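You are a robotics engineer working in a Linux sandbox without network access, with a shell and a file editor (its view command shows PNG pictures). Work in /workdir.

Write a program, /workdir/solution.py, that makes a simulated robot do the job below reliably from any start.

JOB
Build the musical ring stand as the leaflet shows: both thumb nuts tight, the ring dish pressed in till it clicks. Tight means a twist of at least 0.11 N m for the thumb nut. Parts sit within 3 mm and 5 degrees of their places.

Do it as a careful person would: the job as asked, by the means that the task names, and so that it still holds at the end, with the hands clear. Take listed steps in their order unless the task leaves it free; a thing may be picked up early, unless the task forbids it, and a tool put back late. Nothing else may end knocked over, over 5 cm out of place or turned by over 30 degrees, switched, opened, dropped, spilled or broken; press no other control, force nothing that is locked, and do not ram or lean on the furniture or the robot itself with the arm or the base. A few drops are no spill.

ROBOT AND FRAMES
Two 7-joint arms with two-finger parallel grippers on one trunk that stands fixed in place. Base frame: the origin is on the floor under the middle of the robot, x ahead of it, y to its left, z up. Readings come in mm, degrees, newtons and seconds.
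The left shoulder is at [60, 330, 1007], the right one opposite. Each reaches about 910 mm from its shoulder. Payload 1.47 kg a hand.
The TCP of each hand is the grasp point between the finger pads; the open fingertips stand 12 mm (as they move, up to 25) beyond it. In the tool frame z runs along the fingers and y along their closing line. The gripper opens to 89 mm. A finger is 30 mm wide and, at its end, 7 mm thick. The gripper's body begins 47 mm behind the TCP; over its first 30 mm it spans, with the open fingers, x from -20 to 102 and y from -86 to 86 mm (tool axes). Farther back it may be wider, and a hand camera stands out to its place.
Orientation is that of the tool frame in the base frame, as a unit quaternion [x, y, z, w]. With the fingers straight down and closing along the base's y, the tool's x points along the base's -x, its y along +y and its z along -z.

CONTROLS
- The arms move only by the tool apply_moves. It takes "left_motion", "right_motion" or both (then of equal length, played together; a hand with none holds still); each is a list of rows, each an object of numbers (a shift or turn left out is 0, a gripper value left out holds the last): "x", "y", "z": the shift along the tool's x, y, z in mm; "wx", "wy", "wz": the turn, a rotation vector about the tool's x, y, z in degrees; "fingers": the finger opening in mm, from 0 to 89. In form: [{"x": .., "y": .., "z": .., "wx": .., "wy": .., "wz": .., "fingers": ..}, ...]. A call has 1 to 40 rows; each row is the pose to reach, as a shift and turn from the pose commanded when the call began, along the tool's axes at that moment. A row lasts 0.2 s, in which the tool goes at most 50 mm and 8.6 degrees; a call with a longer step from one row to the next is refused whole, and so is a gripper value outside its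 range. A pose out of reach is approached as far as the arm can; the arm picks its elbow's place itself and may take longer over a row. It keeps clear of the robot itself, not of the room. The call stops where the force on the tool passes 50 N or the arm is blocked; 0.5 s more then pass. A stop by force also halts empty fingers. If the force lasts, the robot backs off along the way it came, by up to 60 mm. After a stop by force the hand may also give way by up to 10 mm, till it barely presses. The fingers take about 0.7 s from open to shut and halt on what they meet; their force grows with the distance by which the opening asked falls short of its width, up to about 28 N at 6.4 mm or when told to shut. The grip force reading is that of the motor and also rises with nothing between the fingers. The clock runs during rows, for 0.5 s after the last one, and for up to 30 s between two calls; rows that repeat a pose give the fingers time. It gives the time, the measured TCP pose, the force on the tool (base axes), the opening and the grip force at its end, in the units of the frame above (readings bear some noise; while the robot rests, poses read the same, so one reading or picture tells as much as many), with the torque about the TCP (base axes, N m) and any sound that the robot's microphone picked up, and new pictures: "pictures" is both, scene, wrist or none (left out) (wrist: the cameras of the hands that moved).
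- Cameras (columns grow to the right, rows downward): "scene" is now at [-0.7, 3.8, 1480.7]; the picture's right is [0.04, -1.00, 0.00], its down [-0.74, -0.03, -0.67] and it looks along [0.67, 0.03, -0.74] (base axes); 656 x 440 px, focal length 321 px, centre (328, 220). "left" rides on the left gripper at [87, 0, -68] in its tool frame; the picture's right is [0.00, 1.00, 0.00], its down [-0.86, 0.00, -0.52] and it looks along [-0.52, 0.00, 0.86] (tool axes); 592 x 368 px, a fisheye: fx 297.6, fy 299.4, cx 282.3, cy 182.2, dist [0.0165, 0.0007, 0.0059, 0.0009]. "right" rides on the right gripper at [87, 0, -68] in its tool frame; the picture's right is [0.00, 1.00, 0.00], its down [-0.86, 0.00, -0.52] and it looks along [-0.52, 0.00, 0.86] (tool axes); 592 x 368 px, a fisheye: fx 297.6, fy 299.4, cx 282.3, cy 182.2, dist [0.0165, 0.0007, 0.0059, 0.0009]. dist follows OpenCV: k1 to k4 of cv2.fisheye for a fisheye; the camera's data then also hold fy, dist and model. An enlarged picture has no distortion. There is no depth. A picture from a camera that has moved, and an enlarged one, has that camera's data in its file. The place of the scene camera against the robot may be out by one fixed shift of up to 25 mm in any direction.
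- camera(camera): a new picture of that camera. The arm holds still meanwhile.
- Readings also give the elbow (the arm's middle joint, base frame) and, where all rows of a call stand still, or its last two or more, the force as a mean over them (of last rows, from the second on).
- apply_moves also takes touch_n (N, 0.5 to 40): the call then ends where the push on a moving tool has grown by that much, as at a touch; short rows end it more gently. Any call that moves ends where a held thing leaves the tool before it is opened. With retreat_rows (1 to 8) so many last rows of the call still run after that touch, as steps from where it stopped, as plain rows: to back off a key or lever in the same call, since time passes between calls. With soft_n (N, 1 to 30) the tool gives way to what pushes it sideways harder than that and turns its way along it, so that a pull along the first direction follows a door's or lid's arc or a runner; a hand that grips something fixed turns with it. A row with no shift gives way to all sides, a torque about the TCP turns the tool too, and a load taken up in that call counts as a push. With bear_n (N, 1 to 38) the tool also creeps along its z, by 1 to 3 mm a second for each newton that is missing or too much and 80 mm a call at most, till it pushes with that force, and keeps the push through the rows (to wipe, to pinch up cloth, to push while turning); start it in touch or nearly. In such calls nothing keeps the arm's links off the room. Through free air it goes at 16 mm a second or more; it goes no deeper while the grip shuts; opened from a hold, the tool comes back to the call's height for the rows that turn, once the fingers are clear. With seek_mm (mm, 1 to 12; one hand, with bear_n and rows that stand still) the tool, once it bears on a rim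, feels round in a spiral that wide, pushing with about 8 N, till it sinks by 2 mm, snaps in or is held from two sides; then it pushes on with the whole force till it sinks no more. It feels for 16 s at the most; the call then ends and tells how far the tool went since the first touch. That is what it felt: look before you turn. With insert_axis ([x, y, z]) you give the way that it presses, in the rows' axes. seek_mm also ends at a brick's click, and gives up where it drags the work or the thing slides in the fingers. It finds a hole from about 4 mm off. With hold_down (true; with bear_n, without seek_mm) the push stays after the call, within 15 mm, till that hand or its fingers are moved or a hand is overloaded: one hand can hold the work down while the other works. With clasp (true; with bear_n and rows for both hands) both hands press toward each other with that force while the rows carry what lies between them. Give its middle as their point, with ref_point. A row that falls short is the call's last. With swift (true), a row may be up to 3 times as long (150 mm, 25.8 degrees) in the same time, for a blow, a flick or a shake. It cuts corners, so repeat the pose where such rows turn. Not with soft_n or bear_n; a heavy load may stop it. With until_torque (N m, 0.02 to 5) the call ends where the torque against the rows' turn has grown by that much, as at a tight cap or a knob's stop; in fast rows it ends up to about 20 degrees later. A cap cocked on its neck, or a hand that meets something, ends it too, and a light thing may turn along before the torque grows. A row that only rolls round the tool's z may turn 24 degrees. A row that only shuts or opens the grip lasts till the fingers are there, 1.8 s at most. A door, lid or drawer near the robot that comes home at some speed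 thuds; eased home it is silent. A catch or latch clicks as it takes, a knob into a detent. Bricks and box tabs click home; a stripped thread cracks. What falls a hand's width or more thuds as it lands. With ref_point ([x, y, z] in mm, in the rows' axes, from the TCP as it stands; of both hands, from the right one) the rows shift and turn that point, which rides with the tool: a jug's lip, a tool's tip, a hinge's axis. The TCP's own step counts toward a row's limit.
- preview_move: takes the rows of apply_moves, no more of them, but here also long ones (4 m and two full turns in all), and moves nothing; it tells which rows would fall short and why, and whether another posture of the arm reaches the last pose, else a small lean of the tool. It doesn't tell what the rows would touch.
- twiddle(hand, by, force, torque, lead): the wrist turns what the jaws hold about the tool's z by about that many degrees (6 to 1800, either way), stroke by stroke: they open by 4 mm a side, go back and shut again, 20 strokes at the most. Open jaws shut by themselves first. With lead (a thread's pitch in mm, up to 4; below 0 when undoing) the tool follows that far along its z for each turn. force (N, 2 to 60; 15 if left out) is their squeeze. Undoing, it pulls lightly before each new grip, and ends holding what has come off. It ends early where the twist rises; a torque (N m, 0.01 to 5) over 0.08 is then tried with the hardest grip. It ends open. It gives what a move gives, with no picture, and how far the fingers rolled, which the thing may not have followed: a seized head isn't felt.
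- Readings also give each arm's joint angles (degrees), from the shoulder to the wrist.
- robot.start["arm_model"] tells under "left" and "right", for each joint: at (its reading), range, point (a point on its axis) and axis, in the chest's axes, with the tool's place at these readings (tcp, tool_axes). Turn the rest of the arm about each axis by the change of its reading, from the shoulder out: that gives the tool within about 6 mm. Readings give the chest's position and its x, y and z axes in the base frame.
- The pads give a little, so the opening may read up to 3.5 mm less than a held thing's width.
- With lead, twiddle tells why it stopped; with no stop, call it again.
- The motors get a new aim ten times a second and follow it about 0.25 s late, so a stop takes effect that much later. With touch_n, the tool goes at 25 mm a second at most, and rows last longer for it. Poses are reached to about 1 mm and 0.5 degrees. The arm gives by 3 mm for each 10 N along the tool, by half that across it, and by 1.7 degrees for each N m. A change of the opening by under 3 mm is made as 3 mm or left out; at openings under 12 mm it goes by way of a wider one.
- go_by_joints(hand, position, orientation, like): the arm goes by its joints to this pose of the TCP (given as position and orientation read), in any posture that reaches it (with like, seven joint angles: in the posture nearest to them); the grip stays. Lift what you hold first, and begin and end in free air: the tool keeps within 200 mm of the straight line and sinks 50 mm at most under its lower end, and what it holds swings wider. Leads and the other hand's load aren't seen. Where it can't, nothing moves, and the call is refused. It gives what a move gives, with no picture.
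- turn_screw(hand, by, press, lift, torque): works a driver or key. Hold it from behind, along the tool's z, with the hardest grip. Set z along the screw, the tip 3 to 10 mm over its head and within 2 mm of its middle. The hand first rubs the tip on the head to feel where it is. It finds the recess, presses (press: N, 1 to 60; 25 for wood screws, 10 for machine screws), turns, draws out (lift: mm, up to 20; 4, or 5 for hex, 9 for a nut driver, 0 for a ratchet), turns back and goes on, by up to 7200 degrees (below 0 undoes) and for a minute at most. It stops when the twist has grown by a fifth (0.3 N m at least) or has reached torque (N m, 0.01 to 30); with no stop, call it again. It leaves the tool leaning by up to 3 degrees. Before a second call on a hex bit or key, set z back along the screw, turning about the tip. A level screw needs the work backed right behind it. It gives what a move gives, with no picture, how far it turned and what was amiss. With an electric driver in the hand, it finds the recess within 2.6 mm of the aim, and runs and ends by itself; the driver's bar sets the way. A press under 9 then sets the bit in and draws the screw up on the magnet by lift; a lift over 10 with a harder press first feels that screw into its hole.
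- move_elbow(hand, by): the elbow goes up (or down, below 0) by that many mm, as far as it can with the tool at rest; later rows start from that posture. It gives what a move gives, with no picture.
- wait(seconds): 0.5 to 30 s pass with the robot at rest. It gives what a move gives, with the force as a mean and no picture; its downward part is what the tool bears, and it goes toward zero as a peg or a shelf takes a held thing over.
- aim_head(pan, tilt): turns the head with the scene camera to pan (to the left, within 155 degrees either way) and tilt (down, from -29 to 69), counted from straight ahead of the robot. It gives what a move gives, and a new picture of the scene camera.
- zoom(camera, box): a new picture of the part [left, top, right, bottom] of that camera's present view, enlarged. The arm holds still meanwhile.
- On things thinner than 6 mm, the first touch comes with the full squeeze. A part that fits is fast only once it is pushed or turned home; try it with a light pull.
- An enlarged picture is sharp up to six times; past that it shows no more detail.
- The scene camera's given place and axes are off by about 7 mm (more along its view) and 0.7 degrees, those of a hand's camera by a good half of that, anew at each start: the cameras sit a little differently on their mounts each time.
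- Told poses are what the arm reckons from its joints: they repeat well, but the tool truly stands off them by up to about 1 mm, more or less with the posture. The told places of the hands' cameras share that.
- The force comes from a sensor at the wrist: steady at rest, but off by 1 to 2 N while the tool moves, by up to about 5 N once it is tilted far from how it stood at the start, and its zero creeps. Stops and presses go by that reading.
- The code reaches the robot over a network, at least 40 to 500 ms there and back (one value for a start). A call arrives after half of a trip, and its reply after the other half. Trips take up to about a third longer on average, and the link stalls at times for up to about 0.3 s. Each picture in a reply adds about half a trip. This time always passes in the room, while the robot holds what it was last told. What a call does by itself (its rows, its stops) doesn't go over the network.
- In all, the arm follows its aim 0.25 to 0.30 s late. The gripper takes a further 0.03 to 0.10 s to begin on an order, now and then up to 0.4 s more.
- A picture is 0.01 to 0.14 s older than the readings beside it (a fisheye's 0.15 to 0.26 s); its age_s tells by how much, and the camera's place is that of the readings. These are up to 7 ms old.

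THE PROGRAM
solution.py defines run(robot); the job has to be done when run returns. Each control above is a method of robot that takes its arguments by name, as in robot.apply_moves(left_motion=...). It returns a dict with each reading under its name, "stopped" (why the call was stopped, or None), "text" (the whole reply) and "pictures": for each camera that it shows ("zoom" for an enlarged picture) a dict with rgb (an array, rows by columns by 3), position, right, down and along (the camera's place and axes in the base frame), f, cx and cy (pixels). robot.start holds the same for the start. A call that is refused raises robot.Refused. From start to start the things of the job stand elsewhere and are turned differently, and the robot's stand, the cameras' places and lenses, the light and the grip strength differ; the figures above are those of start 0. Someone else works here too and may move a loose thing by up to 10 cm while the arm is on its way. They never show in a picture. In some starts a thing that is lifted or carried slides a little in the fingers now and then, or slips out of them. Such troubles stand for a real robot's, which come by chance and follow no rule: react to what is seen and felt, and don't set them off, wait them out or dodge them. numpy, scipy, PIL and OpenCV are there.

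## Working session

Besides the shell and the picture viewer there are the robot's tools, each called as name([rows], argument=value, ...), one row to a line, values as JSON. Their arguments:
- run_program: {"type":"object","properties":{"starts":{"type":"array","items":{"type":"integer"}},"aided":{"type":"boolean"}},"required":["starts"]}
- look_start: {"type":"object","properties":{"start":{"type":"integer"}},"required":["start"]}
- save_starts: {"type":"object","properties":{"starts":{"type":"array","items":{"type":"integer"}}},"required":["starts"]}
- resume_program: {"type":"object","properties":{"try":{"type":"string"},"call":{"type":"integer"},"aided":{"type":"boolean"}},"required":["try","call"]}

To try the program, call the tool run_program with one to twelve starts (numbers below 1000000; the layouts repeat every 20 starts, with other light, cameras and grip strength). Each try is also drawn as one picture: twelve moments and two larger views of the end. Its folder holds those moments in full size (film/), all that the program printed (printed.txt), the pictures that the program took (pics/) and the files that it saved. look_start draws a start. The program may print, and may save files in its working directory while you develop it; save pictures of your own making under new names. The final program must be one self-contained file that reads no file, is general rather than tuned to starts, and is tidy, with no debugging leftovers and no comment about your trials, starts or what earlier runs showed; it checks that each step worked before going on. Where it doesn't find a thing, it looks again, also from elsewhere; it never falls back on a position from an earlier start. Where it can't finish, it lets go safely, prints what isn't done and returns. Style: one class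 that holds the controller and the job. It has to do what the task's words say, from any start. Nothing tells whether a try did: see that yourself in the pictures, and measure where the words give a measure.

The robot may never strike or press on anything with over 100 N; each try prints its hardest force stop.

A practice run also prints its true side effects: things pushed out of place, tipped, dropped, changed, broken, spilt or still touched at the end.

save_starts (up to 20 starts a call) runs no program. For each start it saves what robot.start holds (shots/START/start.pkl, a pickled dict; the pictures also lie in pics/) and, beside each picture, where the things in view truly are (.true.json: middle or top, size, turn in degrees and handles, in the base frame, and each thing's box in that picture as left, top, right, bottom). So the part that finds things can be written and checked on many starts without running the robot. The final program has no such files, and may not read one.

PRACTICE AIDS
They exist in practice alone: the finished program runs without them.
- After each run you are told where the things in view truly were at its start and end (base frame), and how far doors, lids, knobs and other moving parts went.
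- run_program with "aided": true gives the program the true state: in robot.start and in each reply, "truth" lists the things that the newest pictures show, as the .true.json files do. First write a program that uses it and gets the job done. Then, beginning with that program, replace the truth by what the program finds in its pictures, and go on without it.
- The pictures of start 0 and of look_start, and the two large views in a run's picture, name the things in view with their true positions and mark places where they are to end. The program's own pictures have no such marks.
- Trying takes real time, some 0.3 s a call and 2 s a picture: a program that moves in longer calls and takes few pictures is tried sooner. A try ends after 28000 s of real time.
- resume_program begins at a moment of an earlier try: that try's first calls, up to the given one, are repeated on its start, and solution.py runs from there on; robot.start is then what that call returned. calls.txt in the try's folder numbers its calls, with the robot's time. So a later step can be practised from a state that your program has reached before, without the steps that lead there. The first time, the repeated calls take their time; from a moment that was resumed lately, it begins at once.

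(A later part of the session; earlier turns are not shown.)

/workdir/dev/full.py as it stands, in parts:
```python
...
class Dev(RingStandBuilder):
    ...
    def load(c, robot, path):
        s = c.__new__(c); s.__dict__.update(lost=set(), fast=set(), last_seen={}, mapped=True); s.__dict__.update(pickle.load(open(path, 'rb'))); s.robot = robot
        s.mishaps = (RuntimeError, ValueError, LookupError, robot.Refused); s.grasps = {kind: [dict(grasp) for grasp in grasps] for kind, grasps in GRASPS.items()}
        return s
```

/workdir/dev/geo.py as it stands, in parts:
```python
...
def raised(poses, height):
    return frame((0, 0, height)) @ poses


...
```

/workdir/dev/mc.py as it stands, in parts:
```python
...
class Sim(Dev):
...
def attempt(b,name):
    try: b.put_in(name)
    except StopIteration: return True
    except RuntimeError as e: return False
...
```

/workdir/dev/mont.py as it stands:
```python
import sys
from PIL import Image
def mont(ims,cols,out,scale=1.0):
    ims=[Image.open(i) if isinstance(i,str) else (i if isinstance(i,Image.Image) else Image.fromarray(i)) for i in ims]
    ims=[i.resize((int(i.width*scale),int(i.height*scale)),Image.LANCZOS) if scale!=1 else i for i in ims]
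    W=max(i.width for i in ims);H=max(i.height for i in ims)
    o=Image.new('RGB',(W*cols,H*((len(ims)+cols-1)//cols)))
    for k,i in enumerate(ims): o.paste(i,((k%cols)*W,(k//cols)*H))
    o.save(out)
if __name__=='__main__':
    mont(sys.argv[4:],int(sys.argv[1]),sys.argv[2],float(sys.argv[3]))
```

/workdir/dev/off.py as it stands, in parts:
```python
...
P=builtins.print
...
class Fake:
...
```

```bash
cd /workdir/dev; export OPENBLAS_NUM_THREADS=1; cat > /tmp/t.py <<'E'
import sys; sys.path.insert(0,'/workdir/dev')
from mc import *
for dz in (0,-4):
    b=Sim.load(Fake(''),'/workdir/runs/031_start20/s0463_longpane2.pkl'); b.steps=[]
    for n in ('nut 1','nut 2'): b.seated[n]=raised(b.seated[n],dz)
    P(dz,b.seated['nut 1'][2,3],attempt(b,'short pane 1'))
E
python3 /tmp/t.py; cd ..; for s in 19 36; do echo == $s; grep -E "purpose|hunt|truth|drag|Trouble|route" runs/031_start$s/log.txt | grep -v "short pane" | cut -c1-170; done
```

```text
0 29.631373742346454 False
-4 25.631373742346454 True
== 19
[27 48s] route movement right pick [466. -21. 766.  68.   0.] place [614.  -6. 787. -19.   0.] w 42 True 0.9s
Trouble: the movement was dropped on purpose at 0/11.
[58 148s] hunt movement [456. -14.] True 1.19 [470. -27. 755.] [-0.  0.  1.]  9s
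[58 148s]   truth [('music movement', [463.0, -20.0, 749.0], [92.0, 42.0, 19.0])]
[58 148s] route movement right pick [463. -20. 765.  69.   0.] place [614.  -6. 787. -19.   0.] w 42 True 0.3s
[79 188s] route nut 1 right pick [ 540. -116.  769.    7.  -18.] place [474.   8. 771. -60.  60.] w 21.1 False 13.5s
[96 230s] route nut 1 right pick [479.  -1. 784. -30.   0.] place [647. -17. 815.  11.   0.] w 21.1 True 1.1s
Trouble: the nut 1 was dropped on purpose at 6/9.
[128 306s] hunt nut 1 [632.  -5.] True 1.10 [621.  46. 774.] [-0.01  0.   -1.  ]  5s
[128 306s]   truth [('thumb nut', [620.0, 46.0, 774.0], [21.0, 21.0, 27.0])]
[128 306s] route nut 1 left pick [624.  43. 803. -42. -15.] place [718. 119. 772. -90.  50.] w 14 True 1.9s
[149 354s] route nut 1 right pick [718.  88. 769.  81.  48.] place [ 528. -138.  773.  -60.  -30.] w 21.1 False 13.0s
[169 411s] route nut 1 right pick [ 521. -124.  784.  120.    0.] place [647. -17. 815.  11.   0.] w 21.1 True 1.2s
[208 475s] route nut 2 right pick [ 458. -437.  769.  -79.  -18.] place [474.  12. 771. -60.  60.] w 21.1 False 15.6s
[227 525s] route nut 2 left pick [480.   3. 784. -60.   0.] place [576.   8. 814. -19.   0.] w 21.1 True 1.0s
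Trouble: the nut 2 was dropped on purpose at 0/7.
[260 610s] hunt nut 2 [465.  16.] True 1.13 [480.   3. 751.] [0.01 0.01 1.  ]  5s
[260 610s]   truth [('thumb nut', [478.0, 4.0, 753.0], [21.0, 21.0, 27.0])]
[260 610s] route nut 2 left pick [480.   3. 785.   5.   0.] place [576.   8. 814. -19.   0.] w 21.1 True 0.7s
[297 670s] route pillar 1 right pick [ 639. -161.  830.  105.    0.] place [544. -25. 816. -19.   0.] w 17 True 0.5s
Trouble: the pillar 1 was dropped on purpose at 0/16.
[328 748s] hunt pillar 1 [ 622. -147.] True 1.32 [ 662. -250.  801.] [0. 0. 1.]  7s
[328 748s]   truth [('pillar', [637.0, -161.0, 803.0], [17.0, 17.0, 77.0]), ('pillar', [649.0, -206.0, 803.0], [17.0, 17.0, 77.0]), ('pillar', [661.0, -250.0, 803.0], [17
[328 748s] route pillar 1 None
[328 748s] route pillar 1 right pick [ 661. -250.  828.  105.   -0.] place [544. -25. 816. -19.   0.] w 17 True 0.5s
[328 748s] route pillar 3 None
[328 748s] route pillar 1 None
[328 748s] route pillar 1 None
[328 748s] route pillar 1 None
[328 748s] drag pillar 1 [ 662. -250.  801.] () 0s
Trouble: found no way to handle the pillar 1.
[340 808s] route pillar 1 right pick [ 640. -161.  830.  103.    0.] place [544. -25. 816. -19.   0.] w 17 True 0.5s
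[362 846s] route pillar 2 right pick [ 651. -206.  830.  105.    0.] place [654. -65. 816. -19.   0.] w 17 True 0.4s
[385 885s] route pillar 3 right pick [ 662. -250.  830.  -75.    0.] place [681.  17. 816. -19.   0.] w 17 True 0.4s
[409 921s] route pillar 4 right pick [ 674. -295.  830.  -75.    0.] place [571.  54. 816. -19.   0.] w 17 True 0.3s
[451 978s] route long pane 1 left pick [619. 251. 808.  88.   0.] place [627.  35. 822. -19.   0.] w 4 True 0.6s
Trouble: the long pane 1 was dropped on purpose at 3/11.
[481 1050s] hunt long pane 1 [606. 170.] True 1.21 [621. 217. 783.] [ 0.   -0.01  1.  ]  15s
[481 1050s] route long pane 1 left pick [ 620.  218.  817. -111.   -0.] place [627.  35. 822. -19.   0.] w 4 True 0.5s
[503 1103s] route long pane 2 left pick [574. 253. 808. -93.   0.] place [600. -45. 821. -19.   0.] w 4 True 0.7s
[645 1725s] route cover left pick [749. 275. 775. -22.   0.] place [614.  -5. 851.  71.   0.] w 27.6 True 0.4s
Trouble: the cover was dropped on purpose at 4/15.
[677 1832s] hunt cover [682. 183.] True 1.32 [724. 227. 746.] [-0.  0.  1.]  10s
[677 1832s]   truth [('wooden cover', [723.0, 227.0, 751.0], [146.0, 116.0, 22.0])]
[677 1832s] route cover left pick [724. 227. 775.  -6.   0.] place [614.  -5. 851.  71.   0.] w 27.6 True 0.5s
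[699 1878s] route dish right pick [ 774. -270.  779.  -83.   16.] place [ 522. -129.  779.  -60.  -33.] w 55 False 21.2s
Trouble: the dish was dropped on purpose at 1/11.
[731 1968s] hunt dish [ 719. -238.] False 0.71 [ 793. -367.  765.] [ 0.95  0.09 -0.29]  6s
[731 1968s]   truth [('ring dish', [794.0, -381.0, 761.0], [55.0, 55.0, 120.0])]
[737 1991s] hunt dish [ 782. -364.] True 0.94 [ 792. -364.  767.] [-0.71  0.64  0.28]  6s
[737 1991s]   truth [('ring dish', [794.0, -381.0, 761.0], [55.0, 55.0, 120.0])]
[737 1991s] route dish right pick [ 788. -335.  779.  -81.   42.] place [611.  -3. 877. 161. -30.] w 15.8 True 0.8s
Trouble: the dish is not where it was.
[761 2059s] hunt dish [ 796. -383.] True 0.96 [ 793. -364.  768.] [-0.94  0.21  0.28]  6s
[761 2059s]   truth [('ring dish', [794.0, -381.0, 761.0], [55.0, 55.0, 120.0])]
[761 2059s] route dish right pick [ 788. -336.  779.  -81.   42.] place [611.  -3. 877. 161. -30.] w 15.8 True 0.6s
Trouble: the dish is not where it was.
[784 2124s] hunt dish [ 803. -347.] True 0.83 [ 793. -364.  768.] [-0.95  0.    0.31]  7s
[784 2124s]   truth [('ring dish', [794.0, -381.0, 761.0], [55.0, 55.0, 120.0])]
[784 2124s] route dish right pick [ 788. -335.  779.  -81.   42.] place [611.  -3. 877. 161. -30.] w 15.8 True 0.8s
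Trouble: the dish is not where it was.
[809 2201s] hunt dish [ 774. -371.] True 0.93 [ 793. -364.  764.] [0.05 0.96 0.29]  7s
[809 2201s]   truth [('ring dish', [794.0, -381.0, 761.0], [55.0, 55.0, 120.0])]
[809 2201s] route dish right pick [ 788. -335.  779.  -81.   42.] place [611.  -3. 877. 161. -30.] w 15.8 True 1.2s
Trouble: the dish is not where it was.
[833 2269s] hunt dish [ 811. -371.] True 0.95 [ 793. -364.  768.] [ 0.16 -0.94  0.29]  8s
[833 2269s]   truth [('ring dish', [794.0, -381.0, 761.0], [55.0, 55.0, 120.0])]
[833 2269s] route dish right pick [ 788. -336.  779.  -81.   42.] place [611.  -3. 877. 161. -30.] w 15.8 True 0.6s
Trouble: the dish is not where it was.
== 36
[27 57s] route plinth left pick [622. 106. 780. -85.   0.] place [556.  -6. 779. -25.   0.] w 79 True 1.0s
[45 124s] route movement right pick [ 517. -238.  766.  -59.    0.] place [ 556.   -6.  785. -115.    0.] w 42 True 0.4s
Trouble: the movement did not come between the fingers.
[77 210s] hunt movement [ 491. -228.] True 1.20 [ 459. -314.  756.] [ 0. -0.  1.]  7s
[77 210s]   truth [('music movement', [469.0, -312.0, 749.0], [92.0, 42.0, 19.0])]
[77 210s] route movement right pick [ 469. -312.  765.  125.    0.] place [ 556.   -6.  785. -115.    0.] w 42 True 0.3s
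Trouble: the movement was dropped on purpose at 0/27.
[108 305s] hunt movement [ 462. -333.] True 1.27 [ 458. -315.  755.] [-0.01 -0.01  1.  ]  8s
[108 305s]   truth [('music movement', [468.0, -312.0, 749.0], [92.0, 42.0, 19.0])]
[108 305s] route movement right pick [ 468. -313.  765.  126.    0.] place [ 556.   -6.  785. -115.    0.] w 42 True 0.3s
Trouble: the movement slipped out of the fingers.
[139 403s] hunt movement [ 487. -225.] True 1.28 [ 472. -261.  756.] [ 0. -0.  1.]  9s
[139 403s]   truth [('music movement', [481.0, -265.0, 749.0], [92.0, 42.0, 19.0])]
[139 403s] route movement right pick [ 481. -265.  765.   90.    0.] place [ 556.   -6.  785. -115.    0.] w 42 True 0.3s
[184 500s] route nut 1 right pick [ 773. -221.  770.  -15.    8.] place [ 718. -284.  769.   90.    8.] w 21.1 False 16.9s
Trouble: the nut 1 was dropped on purpose at 11/14.
[217 610s] hunt nut 1 [ 703. -261.] True 1.21 [ 728. -294.  753.] [ 0.02  0.02 -1.  ]  4s
[217 610s]   truth []
[217 610s] route nut 1 right pick [ 728. -294.  783.   15.    0.] place [ 718. -293.  767.   90.   66.] w 14 True 2.2s
[234 650s] route nut 1 right pick [ 713. -265.  769.   96.  -18.] place [ 718. -290.  771.   90.   60.] w 21.1 False 13.7s
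[250 696s] route nut 1 right pick [ 717. -280.  784.  -30.    0.] place [539. -39. 815. -56.   0.] w 21.1 True 1.2s
[288 771s] route nut 2 left pick [449.  35. 769.  84. -18.] place [702. 150. 771.  -0.  60.] w 21.1 False 14.1s
Trouble: the nut 2 was dropped on purpose at 7/13.
[321 879s] hunt nut 2 [641. 132.] True 1.20 [608.  87. 747.] [ 0.7  -0.71  0.  ]  4s
[321 879s]   truth [('thumb nut', [608.0, 87.0, 750.0], [21.0, 21.0, 27.0])]
[321 879s] route nut 2 left pick [620.  91. 769.  20. -15.] place [512. 146. 774. -30.  -2.] w 21.1 False 27.0s
[337 939s] route nut 2 left pick [514. 144. 770. -30. -18.] place [700. 150. 767.  -0.  60.] w 21.1 False 13.9s
[354 983s] route nut 2 left pick [719. 150. 785.  -0.   0.] place [570.  27. 816.  65.   0.] w 21.1 True 0.7s
[391 1053s] route pillar 1 right pick [699. -59. 830.  67.   0.] place [492. -39. 815. -25.   0.] w 17 True 0.7s
Trouble: the pillar 1 was dropped on purpose at 8/13.
[424 1149s] hunt pillar 1 [497. -29.] True 1.24 [638. -48. 747.] [0.01 1.   0.01]  13s
[424 1149s]   truth [('pillar', [637.0, -48.0, 749.0], [17.0, 17.0, 77.0])]
[424 1149s] route pillar 1 None
[424 1149s] route pillar 1 None
[424 1149s] route pillar 1 None
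[424 1149s] drag pillar 1 [638. -48. 748.] ('left', array([637., -48., 781.]), array([ 0.,  0., -1.]), array([ 47., 174.])) 1s
[445 1244s] hunt pillar 1 [683. 127.] True 1.27 [684. 126. 746.] [-1.   -0.    0.01]  10s
[445 1244s]   truth [('pillar', [684.0, 126.0, 749.0], [17.0, 17.0, 77.0])]
[445 1244s] route pillar 1 left pick [690. 133. 769.  54. -15.] place [ 628.   48.  798. -115.   75.] w 17 True 0.5s
[467 1296s] route pillar 2 right pick [ 681. -102.  829.   67.    0.] place [491. -40. 816. -25.   0.] w 17 True 0.7s
[493 1357s] route pillar 3 right pick [ 663. -144.  830.   67.    0.] place [570. -77. 816. -26.   0.] w 17 True 0.6s
Trouble: the pillar 3 was dropped on purpose at 0/13.
[525 1447s] hunt pillar 3 [ 646. -131.] True 1.28 [ 643. -187.  802.] [0. 0. 1.]  5s
[525 1447s]   truth [('pillar', [619.0, 28.0, 790.0], [17.0, 17.0, 77.0]), ('pillar', [662.0, -145.0, 803.0], [17.0, 17.0, 77.0]), ('pillar', [644.0, -187.0, 803.0], [17.
[525 1447s] route pillar 3 right pick [ 644. -185.  832. -113.  -15.] place [568. -76. 819. -26. -15.] w 17 True 0.4s
[549 1500s] route pillar 4 right pick [ 645. -186.  830.  -22.    0.] place [542.  65. 816. 155.   0.] w 17 True 0.6s
Trouble: the pillar 4 is not where it was.
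[572 1566s] hunt pillar 4 [ 629. -173.] True 1.28 [ 661. -144.  800.] [-0.01  0.    1.  ]  7s
[572 1566s]   truth [('pillar', [662.0, -145.0, 803.0], [17.0, 17.0, 77.0]), ('pillar', [570.0, -77.0, 790.0], [17.0, 17.0, 77.0]), ('pillar holder', [655.0, -161.0, 757.
[572 1566s] route pillar 4 right pick [ 661. -144.  827.  -23.   -1.] place [542.  65. 816. 155.   0.] w 17 True 0.5s
[596 1625s] route long pane 1 left pick [542. 391. 808. 106.   0.] place [516.  12. 822.  65.   0.] w 4 True 0.9s
[620 1679s] route long pane 2 left pick [499. 379. 807. -74.   0.] place [595. -24. 821.  65.   0.] w 4 True 0.8s
[763 2358s] route cover left pick [707. 297. 775.  -4.   0.] place [556.  -5. 851. -25.   0.] w 27.6 True 0.4s
[785 2433s] route dish right pick [789. -97. 795. -32.  31.] place [ 516. -195.  774.  -90.  -18.] w 5 False 2.7s
Trouble: the dish was dropped on purpose at 8/11.
[816 2523s] hunt dish [ 501. -149.] True 1.18 [ 590. -110.  764.] [ 0.85  0.06 -0.53]  9s
[816 2523s]   truth [('ring dish', [606.0, -106.0, 773.0], [55.0, 55.0, 120.0])]
[816 2523s] route dish right pick [ 617. -104.  797.   13.   -9.] place [ 526. -246.  797.  -60.   -9.] w 5 False 2.5s
Trouble: the dish slipped out of the fingers.
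[844 2610s] hunt dish [ 579. -147.] True 1.13 [617. -94. 763.] [-0.86  0.   -0.52]  9s
[844 2610s]   truth [('ring dish', [601.0, -98.0, 773.0], [55.0, 55.0, 120.0])]
[844 2610s] route dish left pick [633. -77. 799. -60.  25.] place [642. 168. 804. -10.  28.] w 5.5 False 5.5s
[863 2667s] route dish left pick [659. 200. 791. -93.  -3.] place [568.   7. 869.  50. -75.] w 15.8 True 0.6s
```

```bash
cd /workdir; grep -E "look dish" runs/031_start19/log.txt; ls runs/031_start19/*dish*.jpg | tr '\n' ' '; python3 dev/mont.py 1 /tmp/m.png 0.8 runs/031_start19/o0737_huntdish.jpg runs/031_start19/o0741_lookdish.jpg; for s in 20 23; do echo == $s; grep -E "purpose|hunt|drag|Trouble|route" runs/031_start$s/log.txt | grep -v "short pane" | cut -c1-150; done
```

```text
[702 1902s]   look dish True 0.82 [0.73 0.49]
[741 2009s]   look dish False 0.72 [0. 0.]
[764 2075s]   look dish False 0.72 [0. 0.]
[787 2142s]   look dish False 0.71 [0. 0.]
[813 2220s]   look dish False 0.72 [0. 0.]
[836 2288s]   look dish False 0.73 [0. 0.]
runs/031_start19/o0702_lookdish.jpg runs/031_start19/o0731_huntdish.jpg runs/031_start19/o0737_huntdish.jpg runs/031_start19/o0741_lookdish.jpg runs/031_start19/o0761_huntdish.jpg runs/031_start19/o0764_lookdish.jpg runs/031_start19/o0784_huntdish.jpg runs/031_start19/o0787_lookdish.jpg runs/031_start19/o0809_huntdish.jpg runs/031_start19/o0813_lookdish.jpg runs/031_start19/o0833_huntdish.jpg runs/031_start19/o0836_lookdish.jpg == 20
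[27 51s] route nut 2 right pick [607. -27. 769. 111. -18.] place [ 654. -190.  771.   -0.   60.] w 21.1 True 13.7s
Trouble: the nut 2 was dropped on purpose at 4/14.
[60 164s] hunt nut 2 [615. -82.] True 1.24 [587.  -8. 748.] [-0.97 -0.07  0.21]  5s
[60 164s] route nut 2 right pick [594. -18. 769. -56. -27.] place [ 622. -138.  770.   -0.   50.] w 21.1 True 13.1s
[79 219s] route plinth left pick [707.  92. 781.  81.   0.] place [544.   6. 779.  96.   0.] w 79 True 0.5s
[98 257s] route movement right pick [ 593. -236.  766.   31.    0.] place [545.   6. 785.   7.   0.] w 42 True 0.4s
Trouble: the movement was dropped on purpose at 0/10.
[130 337s] hunt movement [ 578. -233.] True 1.26 [ 593. -251.  754.] [ 0. -0.  1.]  9s
[130 337s] route movement right pick [ 593. -242.  765.   21.    0.] place [545.   6. 785.   7.   0.] w 42 True 0.4s
Trouble: the movement did not come between the fingers.
[159 416s] hunt movement [ 597. -271.] True 1.20 [ 563. -164.  755.] [-0. -0.  1.]  7s
[159 416s] route movement right pick [ 559. -155.  767.   21.  -10.] place [541.   6. 787.   7. -10.] w 42 True 0.4s
[180 454s] route nut 1 left pick [ 556.  157.  770. -177.  -28.] place [680. 128. 770.  -0.  50.] w 21.1 False 14.1s
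Trouble: the nut 1 was dropped on purpose at 8/13.
[216 567s] hunt nut 1 [668. 143.] True 1.22 [656. 140. 751.] [0.   0.01 1.  ]  5s
[216 567s] route nut 1 left pick [656. 140. 785.   1.   0.] place [508.   2. 814. -23.   0.] w 21.1 True 1.2s
[253 632s] route nut 2 right pick [ 637. -138.  784.   60.    0.] place [582.  11. 814.   6.   0.] w 21.1 True 0.9s
[292 703s] route pillar 1 right pick [723. -35. 833.  10.  15.] place [606. -31. 818. -84.  15.] w 17 True 0.5s
Trouble: the pillar 1 was dropped on purpose at 0/14.
[325 784s] hunt pillar 1 [705. -22.] True 1.25 [720. -35. 802.] [0.01 0.   1.  ]  8s
[325 784s] route pillar 1 right pick [722. -35. 831.  12.  15.] place [606. -31. 818. -84.  15.] w 17 True 0.5s
[348 830s] route pillar 2 right pick [731. -80. 833.  10.  15.] place [494. -41. 819.   6.  15.] w 17 True 0.4s
[369 864s] route pillar 3 right pick [ 739. -125.  832.   11.   15.] place [486.  45. 818.   6.  15.] w 17 True 0.4s
[394 911s] route pillar 4 right pick [ 745. -171.  830.   10.    0.] place [598.  57. 816. -84.   0.] w 17 True 0.4s
[416 948s] route long pane 1 left pick [596. 395. 807.  96.   0.] place [540.  50. 822.   6.   0.] w 4 True 0.5s
[440 993s] route long pane 2 left pick [553. 390. 807. -83.   0.] place [551. -36. 821.   6.   0.] w 4 True 0.6s
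[584 1630s] route cover left pick [744. 299. 775. -12.   0.] place [546.   7. 851.  73.   0.] w 27.6 True 0.5s
[615 1712s] route dish right pick [ 674. -314.  771.    2.   31.] place [ 540. -124.  791.  -90.  -18.] w 15.8 False 2.4s
Trouble: the dish was dropped on purpose at 6/12.
[648 1797s] hunt dish [ 568. -172.] True 0.80 [ 656. -223.  765.] [-0.96  0.01  0.29]  7s
[648 1797s] route dish right pick [ 648. -207.  792.  -63.   -3.] place [548. -12. 869. -84. -75.] w 15.8 True 0.5s
== 23
[27 52s] route movement right pick [590. -62. 766.  -3.   0.] place [ 598. -184.  765.   60.    0.] w 42 True 2.3s
Trouble: the movement was dropped on purpose at 1/11.
[56 154s] hunt movement [573. -77.] True 1.25 [586. -71. 756.] [-0.  0.  1.]  9s
[56 154s] route movement right pick [591. -63. 765.  -5.   0.] place [ 598. -184.  765.   60.    0.] w 42 True 1.4s
Trouble: the movement did not come between the fingers.
[85 239s] hunt movement [590. -91.] True 1.23 [542. -79. 756.] [-0. -0.  1.]  8s
[85 239s] route movement right pick [547. -70. 765. 174.   0.] place [ 595. -188.  765.  -90.    0.] w 42 True 1.4s
[104 288s] route plinth right pick [747.   7. 790.  13.  15.] place [510. -28. 790.  13.  15.] w 5 True 0.5s
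[121 319s] route movement right pick [ 595. -188.  765.  -90.    0.] place [544. -30. 787.  -2.   0.] w 42 True 0.3s
Trouble: the movement slipped out of the fingers.
[152 403s] hunt movement [532.  -8.] True 1.24 [548. -22. 777.] [-0. -0.  1.] seated 9s
[156 419s] route nut 1 right pick [ 603. -314.  769.   74.  -18.] place [ 600. -310.  771.   90.   60.] w 21.1 False 12.9s
[173 468s] route nut 1 right pick [ 600. -300.  784.   90.    0.] place [507. -29. 815.  28.   0.] w 21.1 True 1.2s
Trouble: the nut 1 was dropped on purpose at 2/13.
[204 548s] hunt nut 1 [ 564. -226.] True 1.24 [ 599. -300.  753.] [-0.01  0.01  1.  ]  5s
[204 548s] route nut 1 right pick [ 599. -300.  785.   93.    0.] place [507. -29. 815.  28.   0.] w 21.1 True 1.3s
[241 620s] route nut 2 right pick [ 473. -135.  769.   59.   -8.] place [ 600. -310.  771.   90.   70.] w 21.1 False 12.0s
[258 665s] route nut 2 right pick [ 600. -294.  785.   60.    0.] place [580. -31. 815. -31.   0.] w 21.1 True 1.3s
Trouble: the nut 2 was dropped on purpose at 0/16.
[288 743s] hunt nut 2 [ 585. -281.] True 1.26 [ 600. -294.  753.] [0.   0.01 1.  ]  4s
[288 743s] route nut 2 right pick [ 600. -294.  785.  -22.    0.] place [580. -31. 815. -31.   0.] w 21.1 True 0.8s
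[325 812s] route pillar 1 right pick [ 709. -140.  830.   91.    0.] place [600. -75. 816. -91.   0.] w 17 True 0.7s
[347 854s] route pillar 2 right pick [ 710. -186.  829.   91.    0.] place [484. -72. 816. -92.   0.] w 17 True 0.5s
[370 902s] route pillar 3 right pick [ 710. -232.  829.  -89.    0.] place [603.  10. 816.  -2.   0.] w 17 True 0.4s
Trouble: the pillar 3 was dropped on purpose at 0/11.
[400 978s] hunt pillar 3 [ 695. -220.] True 1.21 [ 710. -231.  802.] [-0. -0.  1.]  7s
[400 978s] route pillar 3 right pick [ 710. -231.  829.  -88.   -0.] place [603.  10. 816.  -2.   0.] w 17 True 0.4s
[423 1032s] route pillar 4 right pick [ 711. -278.  829.  -89.    0.] place [487.  14. 816.  -2.   0.] w 17 True 0.3s
[445 1072s] route long pane 1 left pick [605. 248. 808.  81.   0.] place [545.  13. 822.  -2.   0.] w 4 True 0.6s
[468 1120s] route long pane 2 left pick [561. 256. 807. -99.   0.] place [543. -74. 821.  -2.   0.] w 4 True 0.4s
Trouble: the long pane 2 was dropped on purpose at 8/15.
[501 1207s] hunt long pane 2 [532.  29.] True 0.93 [544.  61. 740.] [ 0.   -1.   -0.01]  16s
[501 1207s] route long pane 2 None
[501 1207s] drag long pane 2 [544.  61. 742.] ('left', array([545.,  62., 768.]), array([ 0.,  0., -1.]), array([160.,   0.])) 3s
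[519 1288s] hunt long pane 2 [705.  60.] True 1.06 [701.  61. 740.] [-0.    1.   -0.01]  14s
[519 1288s] route long pane 2 right pick [704.  61. 767. 176. -15.] place [ 657. -356.  792.    1.   67.] w 54 False 9.8s
[541 1360s] route long pane 2 right pick [ 686. -318.  817.  -66.   68.] place [568. -75. 824.  -2. -20.] w 4 True 0.4s
[685 2025s] route cover left pick [758. 216. 775. -90.   0.] place [544. -31. 851.  66.   0.] w 27.6 True 0.4s
Trouble: the cover was dropped on purpose at 2/20.
[718 2144s] hunt cover [716. 198.] True 1.36 [758. 217. 746.] [-0. -0.  1.]  9s
[718 2144s] route cover left pick [758. 217. 775. -89.   0.] place [544. -31. 851.  66.   0.] w 27.6 True 0.4s
[741 2200s] route dish right pick [ 452. -226.  771.   -5.   31.] place [ 580. -162.  791.  -90.  -18.] w 15.8 False 5.3s
Trouble: the dish was dropped on purpose at 0/16.
[771 2283s] hunt dish [ 463. -215.] True 1.22 [ 488. -214.  763.] [-0.64 -0.57 -0.52]  7s
[771 2283s] route dish right pick [ 463. -207.  771.  -15.   31.] place [ 580. -162.  791.  -90.  -18.] w 15.8 False 4.2s
Trouble: the dish slipped out of the fingers.
[799 2366s] hunt dish [ 554. -215.] True 1.06 [ 568. -197.  766.] [0.9  0.34 0.28]  5s
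[799 2366s] route dish right pick [ 558. -182.  792.  -55.   -3.] place [544. -49. 869. -91. -75.] w 15.8 True 0.6s
```

View /tmp/m.png

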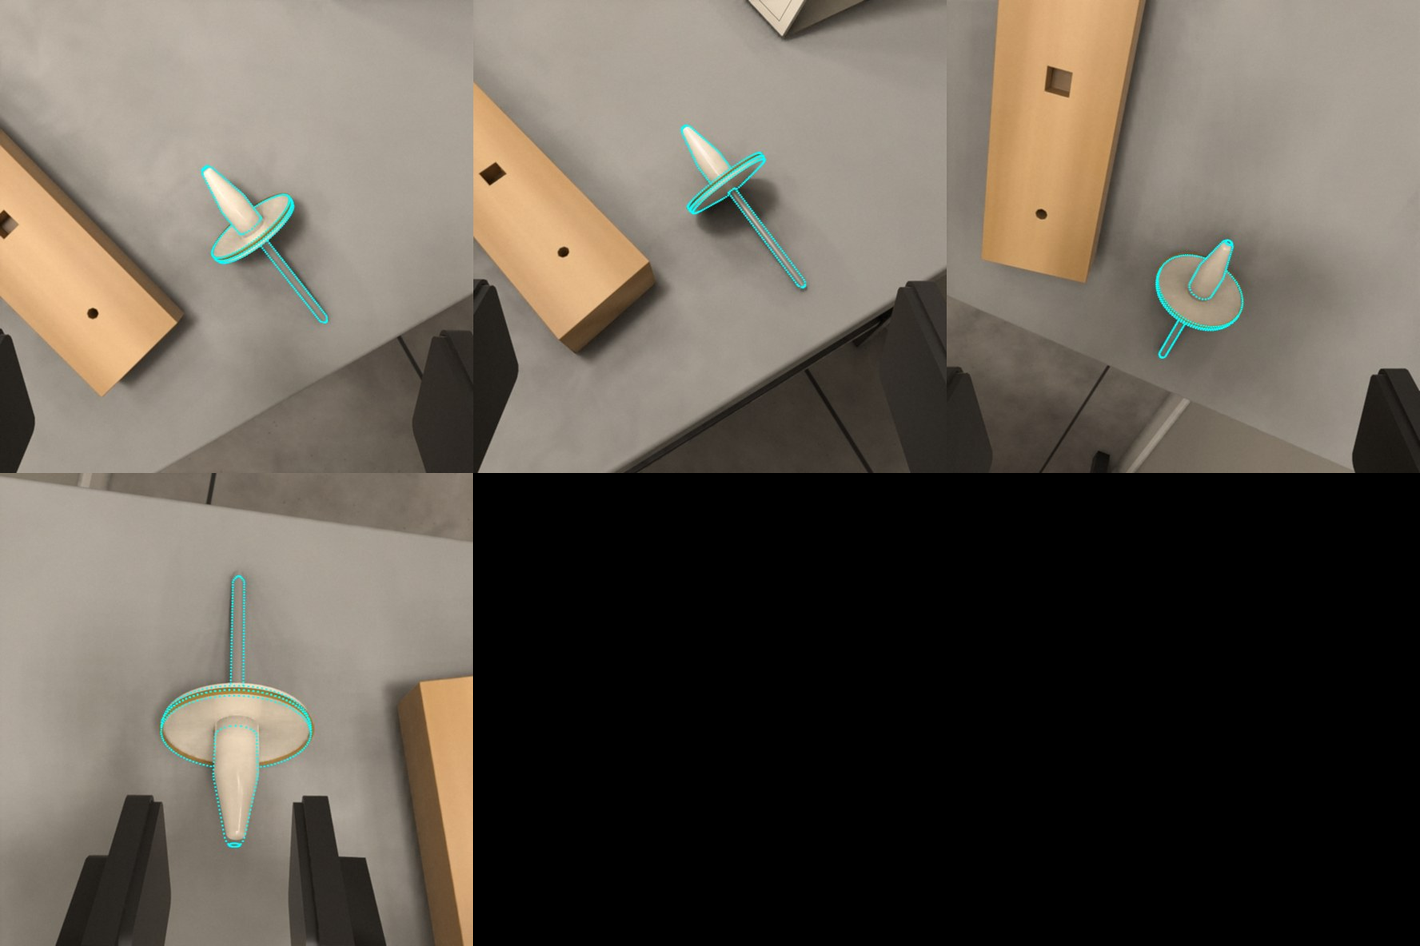

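```bash
cd /workdir; cat dev/p1_geo.py | sed -n 1,330p
```

```text
import contextlib
import functools
import itertools

import cv2
import numpy as np
from scipy import ndimage
from scipy.spatial import ConvexHull, distance_matrix
from scipy.spatial.transform import Rotation

X, Y, Z = np.eye(3)
RED, BRASS, WOOD, GREY, WHITE, CLEAR = range(6)


def turn(axis, degrees):
    return Rotation.from_rotvec(np.radians(degrees) * np.asarray(axis, float)).as_matrix()


def frame(position=(0, 0, 0), rotation=np.eye(3)):
    pose = np.eye(4)
    pose[:3, :3], pose[:3, 3] = rotation, position
    return pose


def flat(x, y, z, yaw=0.0):
    return frame((x, y, z), turn(Z, yaw))


def heading(pose):
    """The yaw of a pose's x axis."""
    return np.degrees(np.arctan2(pose[1, 0], pose[0, 0]))


def twist(step):
    """The pose of a shift (mm) and a rotation vector (degrees)."""
    return frame(step[:3], Rotation.from_rotvec(step[3:], degrees=True).as_matrix())


def untwist(pose):
    return np.r_[pose[:3, 3], Rotation.from_matrix(pose[:3, :3]).as_rotvec(degrees=True)]


def apply(pose, points):
    return np.asarray(points, float) @ pose[:3, :3].T + pose[:3, 3]


inv = np.linalg.inv
norm = np.linalg.norm


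def box(x0, x1, y0, y1, z0, z1):
    return np.array([(x, y, z) for x in (x0, x1) for y in (y0, y1) for z in (z0, z1)], float)


def ring(radius, z, x=0.0, y=0.0, sides=24):
    angle = (np.arange(sides) + 0.5) * 2 * np.pi / sides
    return np.c_[x + radius * np.cos(angle), y + radius * np.sin(angle), np.full(sides, z)]


def lathe(*profile, x=0.0, y=0.0, sides=24):
    """The corners of a convex solid of revolution, from its (radius, z) pairs."""
    return np.vstack([ring(radius, z, x, y, sides) for radius, z in profile])


def square(half, z, x=0.0, y=0.0):
    return ring(half * np.sqrt(2), z, x, y, 4)


def build_shape(solids, marks=(), spacing=2.0):
    """A part's model: convex solids with their colours, and outlines (with normals) on their faces."""
    edges, faces, hulls = [], [], []
    chance = np.random.default_rng(0)

    def add_edge(a, b, side_a, side_b, sharp):
        count = max(1, round(norm(b - a) / spacing))
        for share in (np.arange(count) + 0.5) / count:
            edges.append(np.r_[a + share * (b - a), (b - a) / norm(b - a), side_a, side_b, sharp])

    for points, colour in solids:
        hull = ConvexHull(points)
        middle = points.mean(axis=0)
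        hulls.append((np.unique(hull.equations.round(5), axis=0), middle, norm(points - middle, axis=1).max()))
        for i, (corners, neighbours) in enumerate(zip(hull.simplices, hull.neighbors)):
            normal = hull.equations[i, :3]
            for k, j in enumerate(neighbours):
                bend = normal @ hull.equations[j, :3]
                if j > i and bend < 0.9999:
                    add_edge(*points[np.delete(corners, k)], normal, hull.equations[j, :3], bend < 0.6)
            a, b, c = points[corners]
            count = chance.poisson(norm(np.cross(b - a, c - a)) / (8 * spacing ** 2))
            faces += [np.r_[mix @ points[corners], normal, colour] for mix in chance.dirichlet((1, 1, 1), count)]
    for outline, normal in marks:
        for a, b in zip(outline, np.roll(outline, -1, axis=0)):
            add_edge(a, b, normal, normal, True)
    return {"edges": np.array(edges), "faces": np.array(faces), "hulls": hulls,
            "solids": [points for points, _ in solids], "corners": np.vstack([points for points, _ in solids])}


def joined(pieces):
    """One model made of several, each given with its pose."""
    edges, faces, hulls, solids = [], [], [], []
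    for shape, pose in pieces:
        for rows, whole in ((shape["edges"], edges), (shape["faces"], faces)):
            directions = (rows[:, 3:-1].reshape(len(rows), -1, 3) @ pose[:3, :3].T).reshape(len(rows), -1)
            whole.append(np.c_[apply(pose, rows[:, :3]), directions, rows[:, -1]])
        hulls += [(planes @ inv(pose), apply(pose, middle), radius) for planes, middle, radius in shape["hulls"]]
        solids += [apply(pose, corners) for corners in shape["solids"]]
    return {"edges": np.vstack(edges), "faces": np.vstack(faces), "hulls": hulls, "solids": solids,
            "corners": np.vstack(solids)}


def hidden(points, eye, hulls, margin=-0.1):
    """Which points are screened from the eye by the hulls, grown by the margin."""
    screened = np.zeros(len(points), bool)
    rays = (points - eye) / norm(points - eye, axis=1)[:, None]
    for planes, middle, radius in hulls:
        near = ~screened & ((middle - eye) @ (middle - eye) - (rays @ (middle - eye)) ** 2 < (radius + 3) ** 2)
        outside = points[near] @ planes[:, :3].T + planes[:, 3] - margin
        rate = (eye - points[near]) @ planes[:, :3].T
        reach = -outside / np.where(np.abs(rate) < 1e-9, 1e-9, rate)
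        enter = np.where(rate <= -1e-9, reach, 0).max(axis=1, initial=0)
        screened[near] = enter < np.where(rate > -1e-9, reach, 1).min(axis=1, initial=1)
    return screened


def project(view, points):
    local = (np.asarray(points, float) - view["camera"][:3, 3]) @ view["camera"][:3, :3]
    return view["centre"] + view["f"] * local[..., :2] / np.maximum(local[..., 2:], 1.0)


def on_level(view, pixels, height):
    """Where the rays through the pixels meet a level plane."""
    pixels = np.atleast_2d(pixels)
    rays = np.c_[(pixels - view["centre"]) / view["f"], np.ones(len(pixels))] @ view["camera"][:3, :3].T
    eye = view["camera"][:3, 3]
    return eye + rays * ((height - eye[2]) / rays[:, 2:])


def sample(image, pixels):
    grid = np.ascontiguousarray(pixels, np.float32)
    return cv2.remap(image, grid, None, cv2.INTER_LINEAR, borderMode=cv2.BORDER_REPLICATE)


def in_sight(shape, pose, view, points):
    """Which of the part's points lie in the picture, screened neither by itself nor by anything known."""
    eye = view["camera"][:3, 3]
    world = apply(pose, points)
    pixels = project(view, world)
    seen = ((pixels > 3) & (pixels < np.array(view["image"].shape[1::-1]) - 4)).all(axis=1)
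    seen[seen] = ~hidden(points[seen], apply(inv(pose), eye), shape["hulls"])
    for screen, place, margin in view["screens"]:
        outline = project(view, apply(place, screen["corners"]))
        behind = seen & ((pixels > outline.min(axis=0) - 30) & (pixels < outline.max(axis=0) + 30)).all(axis=1)
        if behind.any():
            back = inv(place)
            seen[behind] = ~hidden(apply(back, world[behind]), apply(back, eye), screen["hulls"], margin)
    return seen


def visible_edges(shape, pose, view):
    """The part's edge points that show in a view, with their pixels and normals in the picture."""
    edges = shape["edges"]
    sight = apply(inv(pose), view["camera"][:3, 3]) - edges[:, :3]
    front_a, front_b = ((edges[:, k:k + 3] * sight).sum(axis=1) > 0 for k in (6, 9))
    edges = edges[np.where(edges[:, 12] > 0, front_a | front_b, front_a != front_b)]
    edges = edges[in_sight(shape, pose, view, edges[:, :3])]
    pixels = project(view, apply(pose, edges[:, :3]))
    along = project(view, apply(pose, edges[:, :3] + 0.1 * edges[:, 3:6])) - pixels
    return edges[:, :3], pixels, along[:, ::-1] * (1, -1) / np.maximum(norm(along, axis=1), 1e-9)[:, None]


def match_edges(view, pixels, normals, reach):
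    """For each pixel, how far along its normal the clearest nearby edge that runs the same way lies, and its strength."""
    steps = np.arange(-round(2 * reach) - 2, round(2 * reach) + 3) * 0.5
    line, aside = pixels[:, None] + steps[:, None] * normals[:, None], normals[:, None, ::-1] * (0.5, -0.5)
    one, other = sample(view["image"], line + aside), sample(view["image"], line - aside)
    profile = (one + other) / 2
    slope = norm(profile[:, 2:] - profile[:, :-2], axis=2)
    slope *= (slope ** 2 / (slope ** 2 + norm(one - other, axis=2)[:, 1:-1] ** 2 + 1e-6)) ** 4
    inner, steps = slope[:, 1:-1], steps[2:-2]
    peak = (inner >= slope[:, :-2]) & (inner >= slope[:, 2:])
    best = np.argmax(peak * np.sqrt(inner) * np.exp(-(steps / reach) ** 2), axis=1)
    rows = np.arange(len(best))
    before, top, after = (slope[rows, best + k] for k in range(3))
    fine = 0.25 * (after - before) / np.maximum(2 * top - before - after, 1e-6)
    return steps[best] + np.clip(fine, -0.25, 0.25), top * peak[rows, best]


def fit(shape, pose, views, spread, reach=4.0, axes=None):
    """Refines a part's pose on the edges in the views.

    The spread (mm and degrees, along and about the axes of a frame) tells how far it may be out; the reach
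    (mm) how far to look for edges. Gives the pose and the share of the edges that were found in place.
    """
    axes = pose if axes is None else axes
    within = inv(axes) @ pose
    free = np.diag(np.asarray(spread, float))[np.asarray(spread) > 0]
    state = np.zeros(len(free))
    share = 0.0
    for width in reach * np.array([1, 1, 0.7, 0.5, 0.35, 0.2, 0, 0]):
        now = axes @ twist(state @ free) @ within
        nudged = [axes @ twist(state @ free + 1e-3 * row) @ within for row in free]
        slopes, gaps, weights, found = [], [], [], []
        for view in views:
            points, pixels, normals = visible_edges(view.get("shape", shape), now, view)
            if len(points) < 8:
                continue
            scale = view["f"] / norm(now[:3, 3] - view["camera"][:3, 3])
            span = max(2.0, max(width, 0.6) * scale)
            gap, strength = match_edges(view, pixels, normals, span)
            slopes.append(np.stack([((project(view, apply(other, points)) - pixels) * normals).sum(axis=1) * 1e3
                                    for other in nudged], axis=1))
            gaps.append(gap)
            weights.append(np.c_[np.clip(strength / 6 - 0.3, 0, 1), np.full(len(gap), 0.3 * span)])
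            found.append((strength > 3) & (np.abs(gap) < max(1.3, 0.4 * scale)))
        if not gaps:
            return now, 0.0
        slopes, gaps, (clear, noise) = np.vstack(slopes), np.concatenate(gaps), np.vstack(weights).T
        step = np.zeros(len(free))
        for _ in range(6):
            weight = clear / (1 + ((gaps - slopes @ step) / noise) ** 2) / (10 * noise ** 2)
            step = np.linalg.solve((slopes.T * weight) @ slopes + np.eye(len(free)),
                                   (slopes.T * weight) @ gaps - state)
        state += step
        share = np.concatenate(found).mean()
    return axes @ twist(state @ free) @ within, share


def colour_maps(image, white):
    """How well each pixel suits each of the colours, from -1 to 1. A glare suits none and speaks against none."""
    red, green, blue = np.moveaxis(image / white, 2, 0)
    warmth, redness = (red - blue) / (red + 0.04), (red - green) / (red + 0.04)
    cream = cv2.GaussianBlur(warmth + 0.12 * green, (0, 0), 1)
    greyish = (np.abs(warmth) < 0.1) & (green > 0.5)
    cream -= np.median(cream[greyish]) if greyish.any() else 0.12

    def ramp(value, low, high):
        return np.clip(2 * (value - low) / (high - low) - 1, -1, 1)

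    reddish = ramp(redness - 0.52 * warmth, 0.015, 0.055)
    maps = {RED: reddish,
            BRASS: ramp(warmth - 1.7 * redness, 0.04, 0.18),
            WOOD: np.minimum(ramp(warmth, 0.15, 0.3), ramp(warmth - 1.7 * redness, 0, 0.05)),
            GREY: ramp(warmth, 0.35, 0.15),
            WHITE: np.min([ramp(cream, 0.02, 0.08), ramp(warmth, 0.3, 0.2), ramp(green, 0.4, 0.6), -reddish], axis=0),
            CLEAR: np.zeros_like(warmth)}
    return np.stack([maps[colour] * (image.min(axis=2) < 235) for colour in sorted(maps)]).astype(np.float32)


def edge_maps(view, slack, point):
    """How near each pixel is to an edge, for eight directions of its normal; the slack is in mm at a point."""
    blur = max(1, round(slack * view["f"] / norm(point - view["camera"][:3, 3])))
    if blur not in view["edge maps"]:
        across, down = (cv2.Sobel(view["image"], cv2.CV_32F, dx, 1 - dx, scale=0.125) for dx in (1, 0))
        whole = np.sqrt((across ** 2 + down ** 2).sum(axis=2)) + 1e-6
        strength = np.clip(whole / 5 - 0.3, 0, 1) * view.get("mask", 1)
        kernel = cv2.getStructuringElement(cv2.MORPH_ELLIPSE, (2 * round(blur * 0.6) + 1,) * 2)
        maps = []
        for angle in np.arange(8) * np.pi / 8:
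            aligned = norm(across * np.float32(np.cos(angle)) + down * np.float32(np.sin(angle)), axis=2) / whole
            maps.append(cv2.GaussianBlur(cv2.dilate(strength * aligned ** 8, kernel), (0, 0), blur * 0.6))
        view["edge maps"].clear()
        view["edge maps"][blur] = np.stack(maps)
    return view["edge maps"][blur]


def visible_faces(shape, pose, view):
    """The places and colours of the part's face points that show in a view."""
    faces = shape["faces"]
    sight = apply(inv(pose), view["camera"][:3, 3]) - faces[:, :3]
    faces = faces[((faces[:, 3:6] * sight).sum(axis=1) > 0.3 * norm(sight, axis=1)) & (faces[:, 6] != CLEAR)]
    faces = faces[::max(1, len(faces) // 200)]
    faces = faces[in_sight(shape, pose, view, faces[:, :3])]
    return apply(pose, faces[:, :3]), faces[:, 6].astype(int)


def look_up(maps, layers, pixels):
    columns = np.clip(np.rint(pixels[..., 0]).astype(int), 0, maps.shape[2] - 1)
    rows = np.clip(np.rint(pixels[..., 1]).astype(int), 0, maps.shape[1] - 1)
    return maps[layers, rows, columns]


def colour_agreement(shape, pose, view, shifts=np.zeros(3)):
    """How well a view's colours suit a part, for each of the shifts."""
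    spots, colours = visible_faces(shape, pose, view)
    return look_up(view["colours"], colours, project(view, spots + shifts[..., None, :])).sum(axis=-1) / max(1, len(spots))


def edge_agreement(shape, pose, view, shifts, slack):
    """How well a view's edges suit a part to within the slack (mm), for each of the shifts."""
    points, _, normals = visible_edges(shape, pose, view)
    some = slice(None, None, max(1, len(points) // 200))
    layers = np.rint(np.arctan2(normals[some, 1], normals[some, 0]) * 8 / np.pi).astype(int) % 8
    pixels = project(view, apply(pose, points[some]) + shifts[:, None])
    maps = edge_maps(view, slack, apply(pose, shape["corners"].mean(axis=0)))
    return look_up(maps, layers, pixels).sum(axis=1) / max(20, len(layers))


def sweep(shape, poses, views, shifts, slack):
    """Tries each pose at each shift (mm), and gives each at its best shift, the best first."""
    ranked = []
    for pose in poses:
        scores = sum(edge_agreement(shape, pose, view, shifts, slack) + 0.4 * colour_agreement(shape, pose, view, shifts)
                     for view in views)
        ranked.append((-scores.max(), frame(shifts[scores.argmax()]) @ pose))
    return [pose for _, pose in sorted(ranked, key=lambda entry: entry[0])]


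def locate(shape, pose, views, spread, axes):
    """Like fit, for a part that may be out by up to three times the spread."""
    counts = np.where(np.array(spread) >= 2, np.round(3 * np.array(spread) / (0.8, 0.8, 0.8, 3, 3, 3)), 0)
    lines = [np.linspace(-3 * size, 3 * size, int(2 * count + 1)) if count else [0] for size, count in zip(spread, counts)]
    shifts = np.array(list(itertools.product(*lines[:3]))) @ axes[:3, :3].T
    poses = [axes @ twist(np.r_[0, 0, 0, turns]) @ inv(axes) @ pose for turns in itertools.product(*lines[3:])]
    fits = [fit(shape, start, views, spread, 2.5, start @ inv(pose) @ axes)
            for start in (pose, sweep(shape, poses, views, shifts, 0.8)[0])]
    return fits[0] if fits[0][1] > fits[1][1] - 0.02 else fits[1]


def grid(radius, step, first=X, second=Y):
    """Shifts that fill a disc in the plane of two directions."""
    line = step * np.arange(-int(radius / step), int(radius / step) + 1)
    return np.array([a * first + b * second for a in line for b in line if np.hypot(a, b) <= radius])
```

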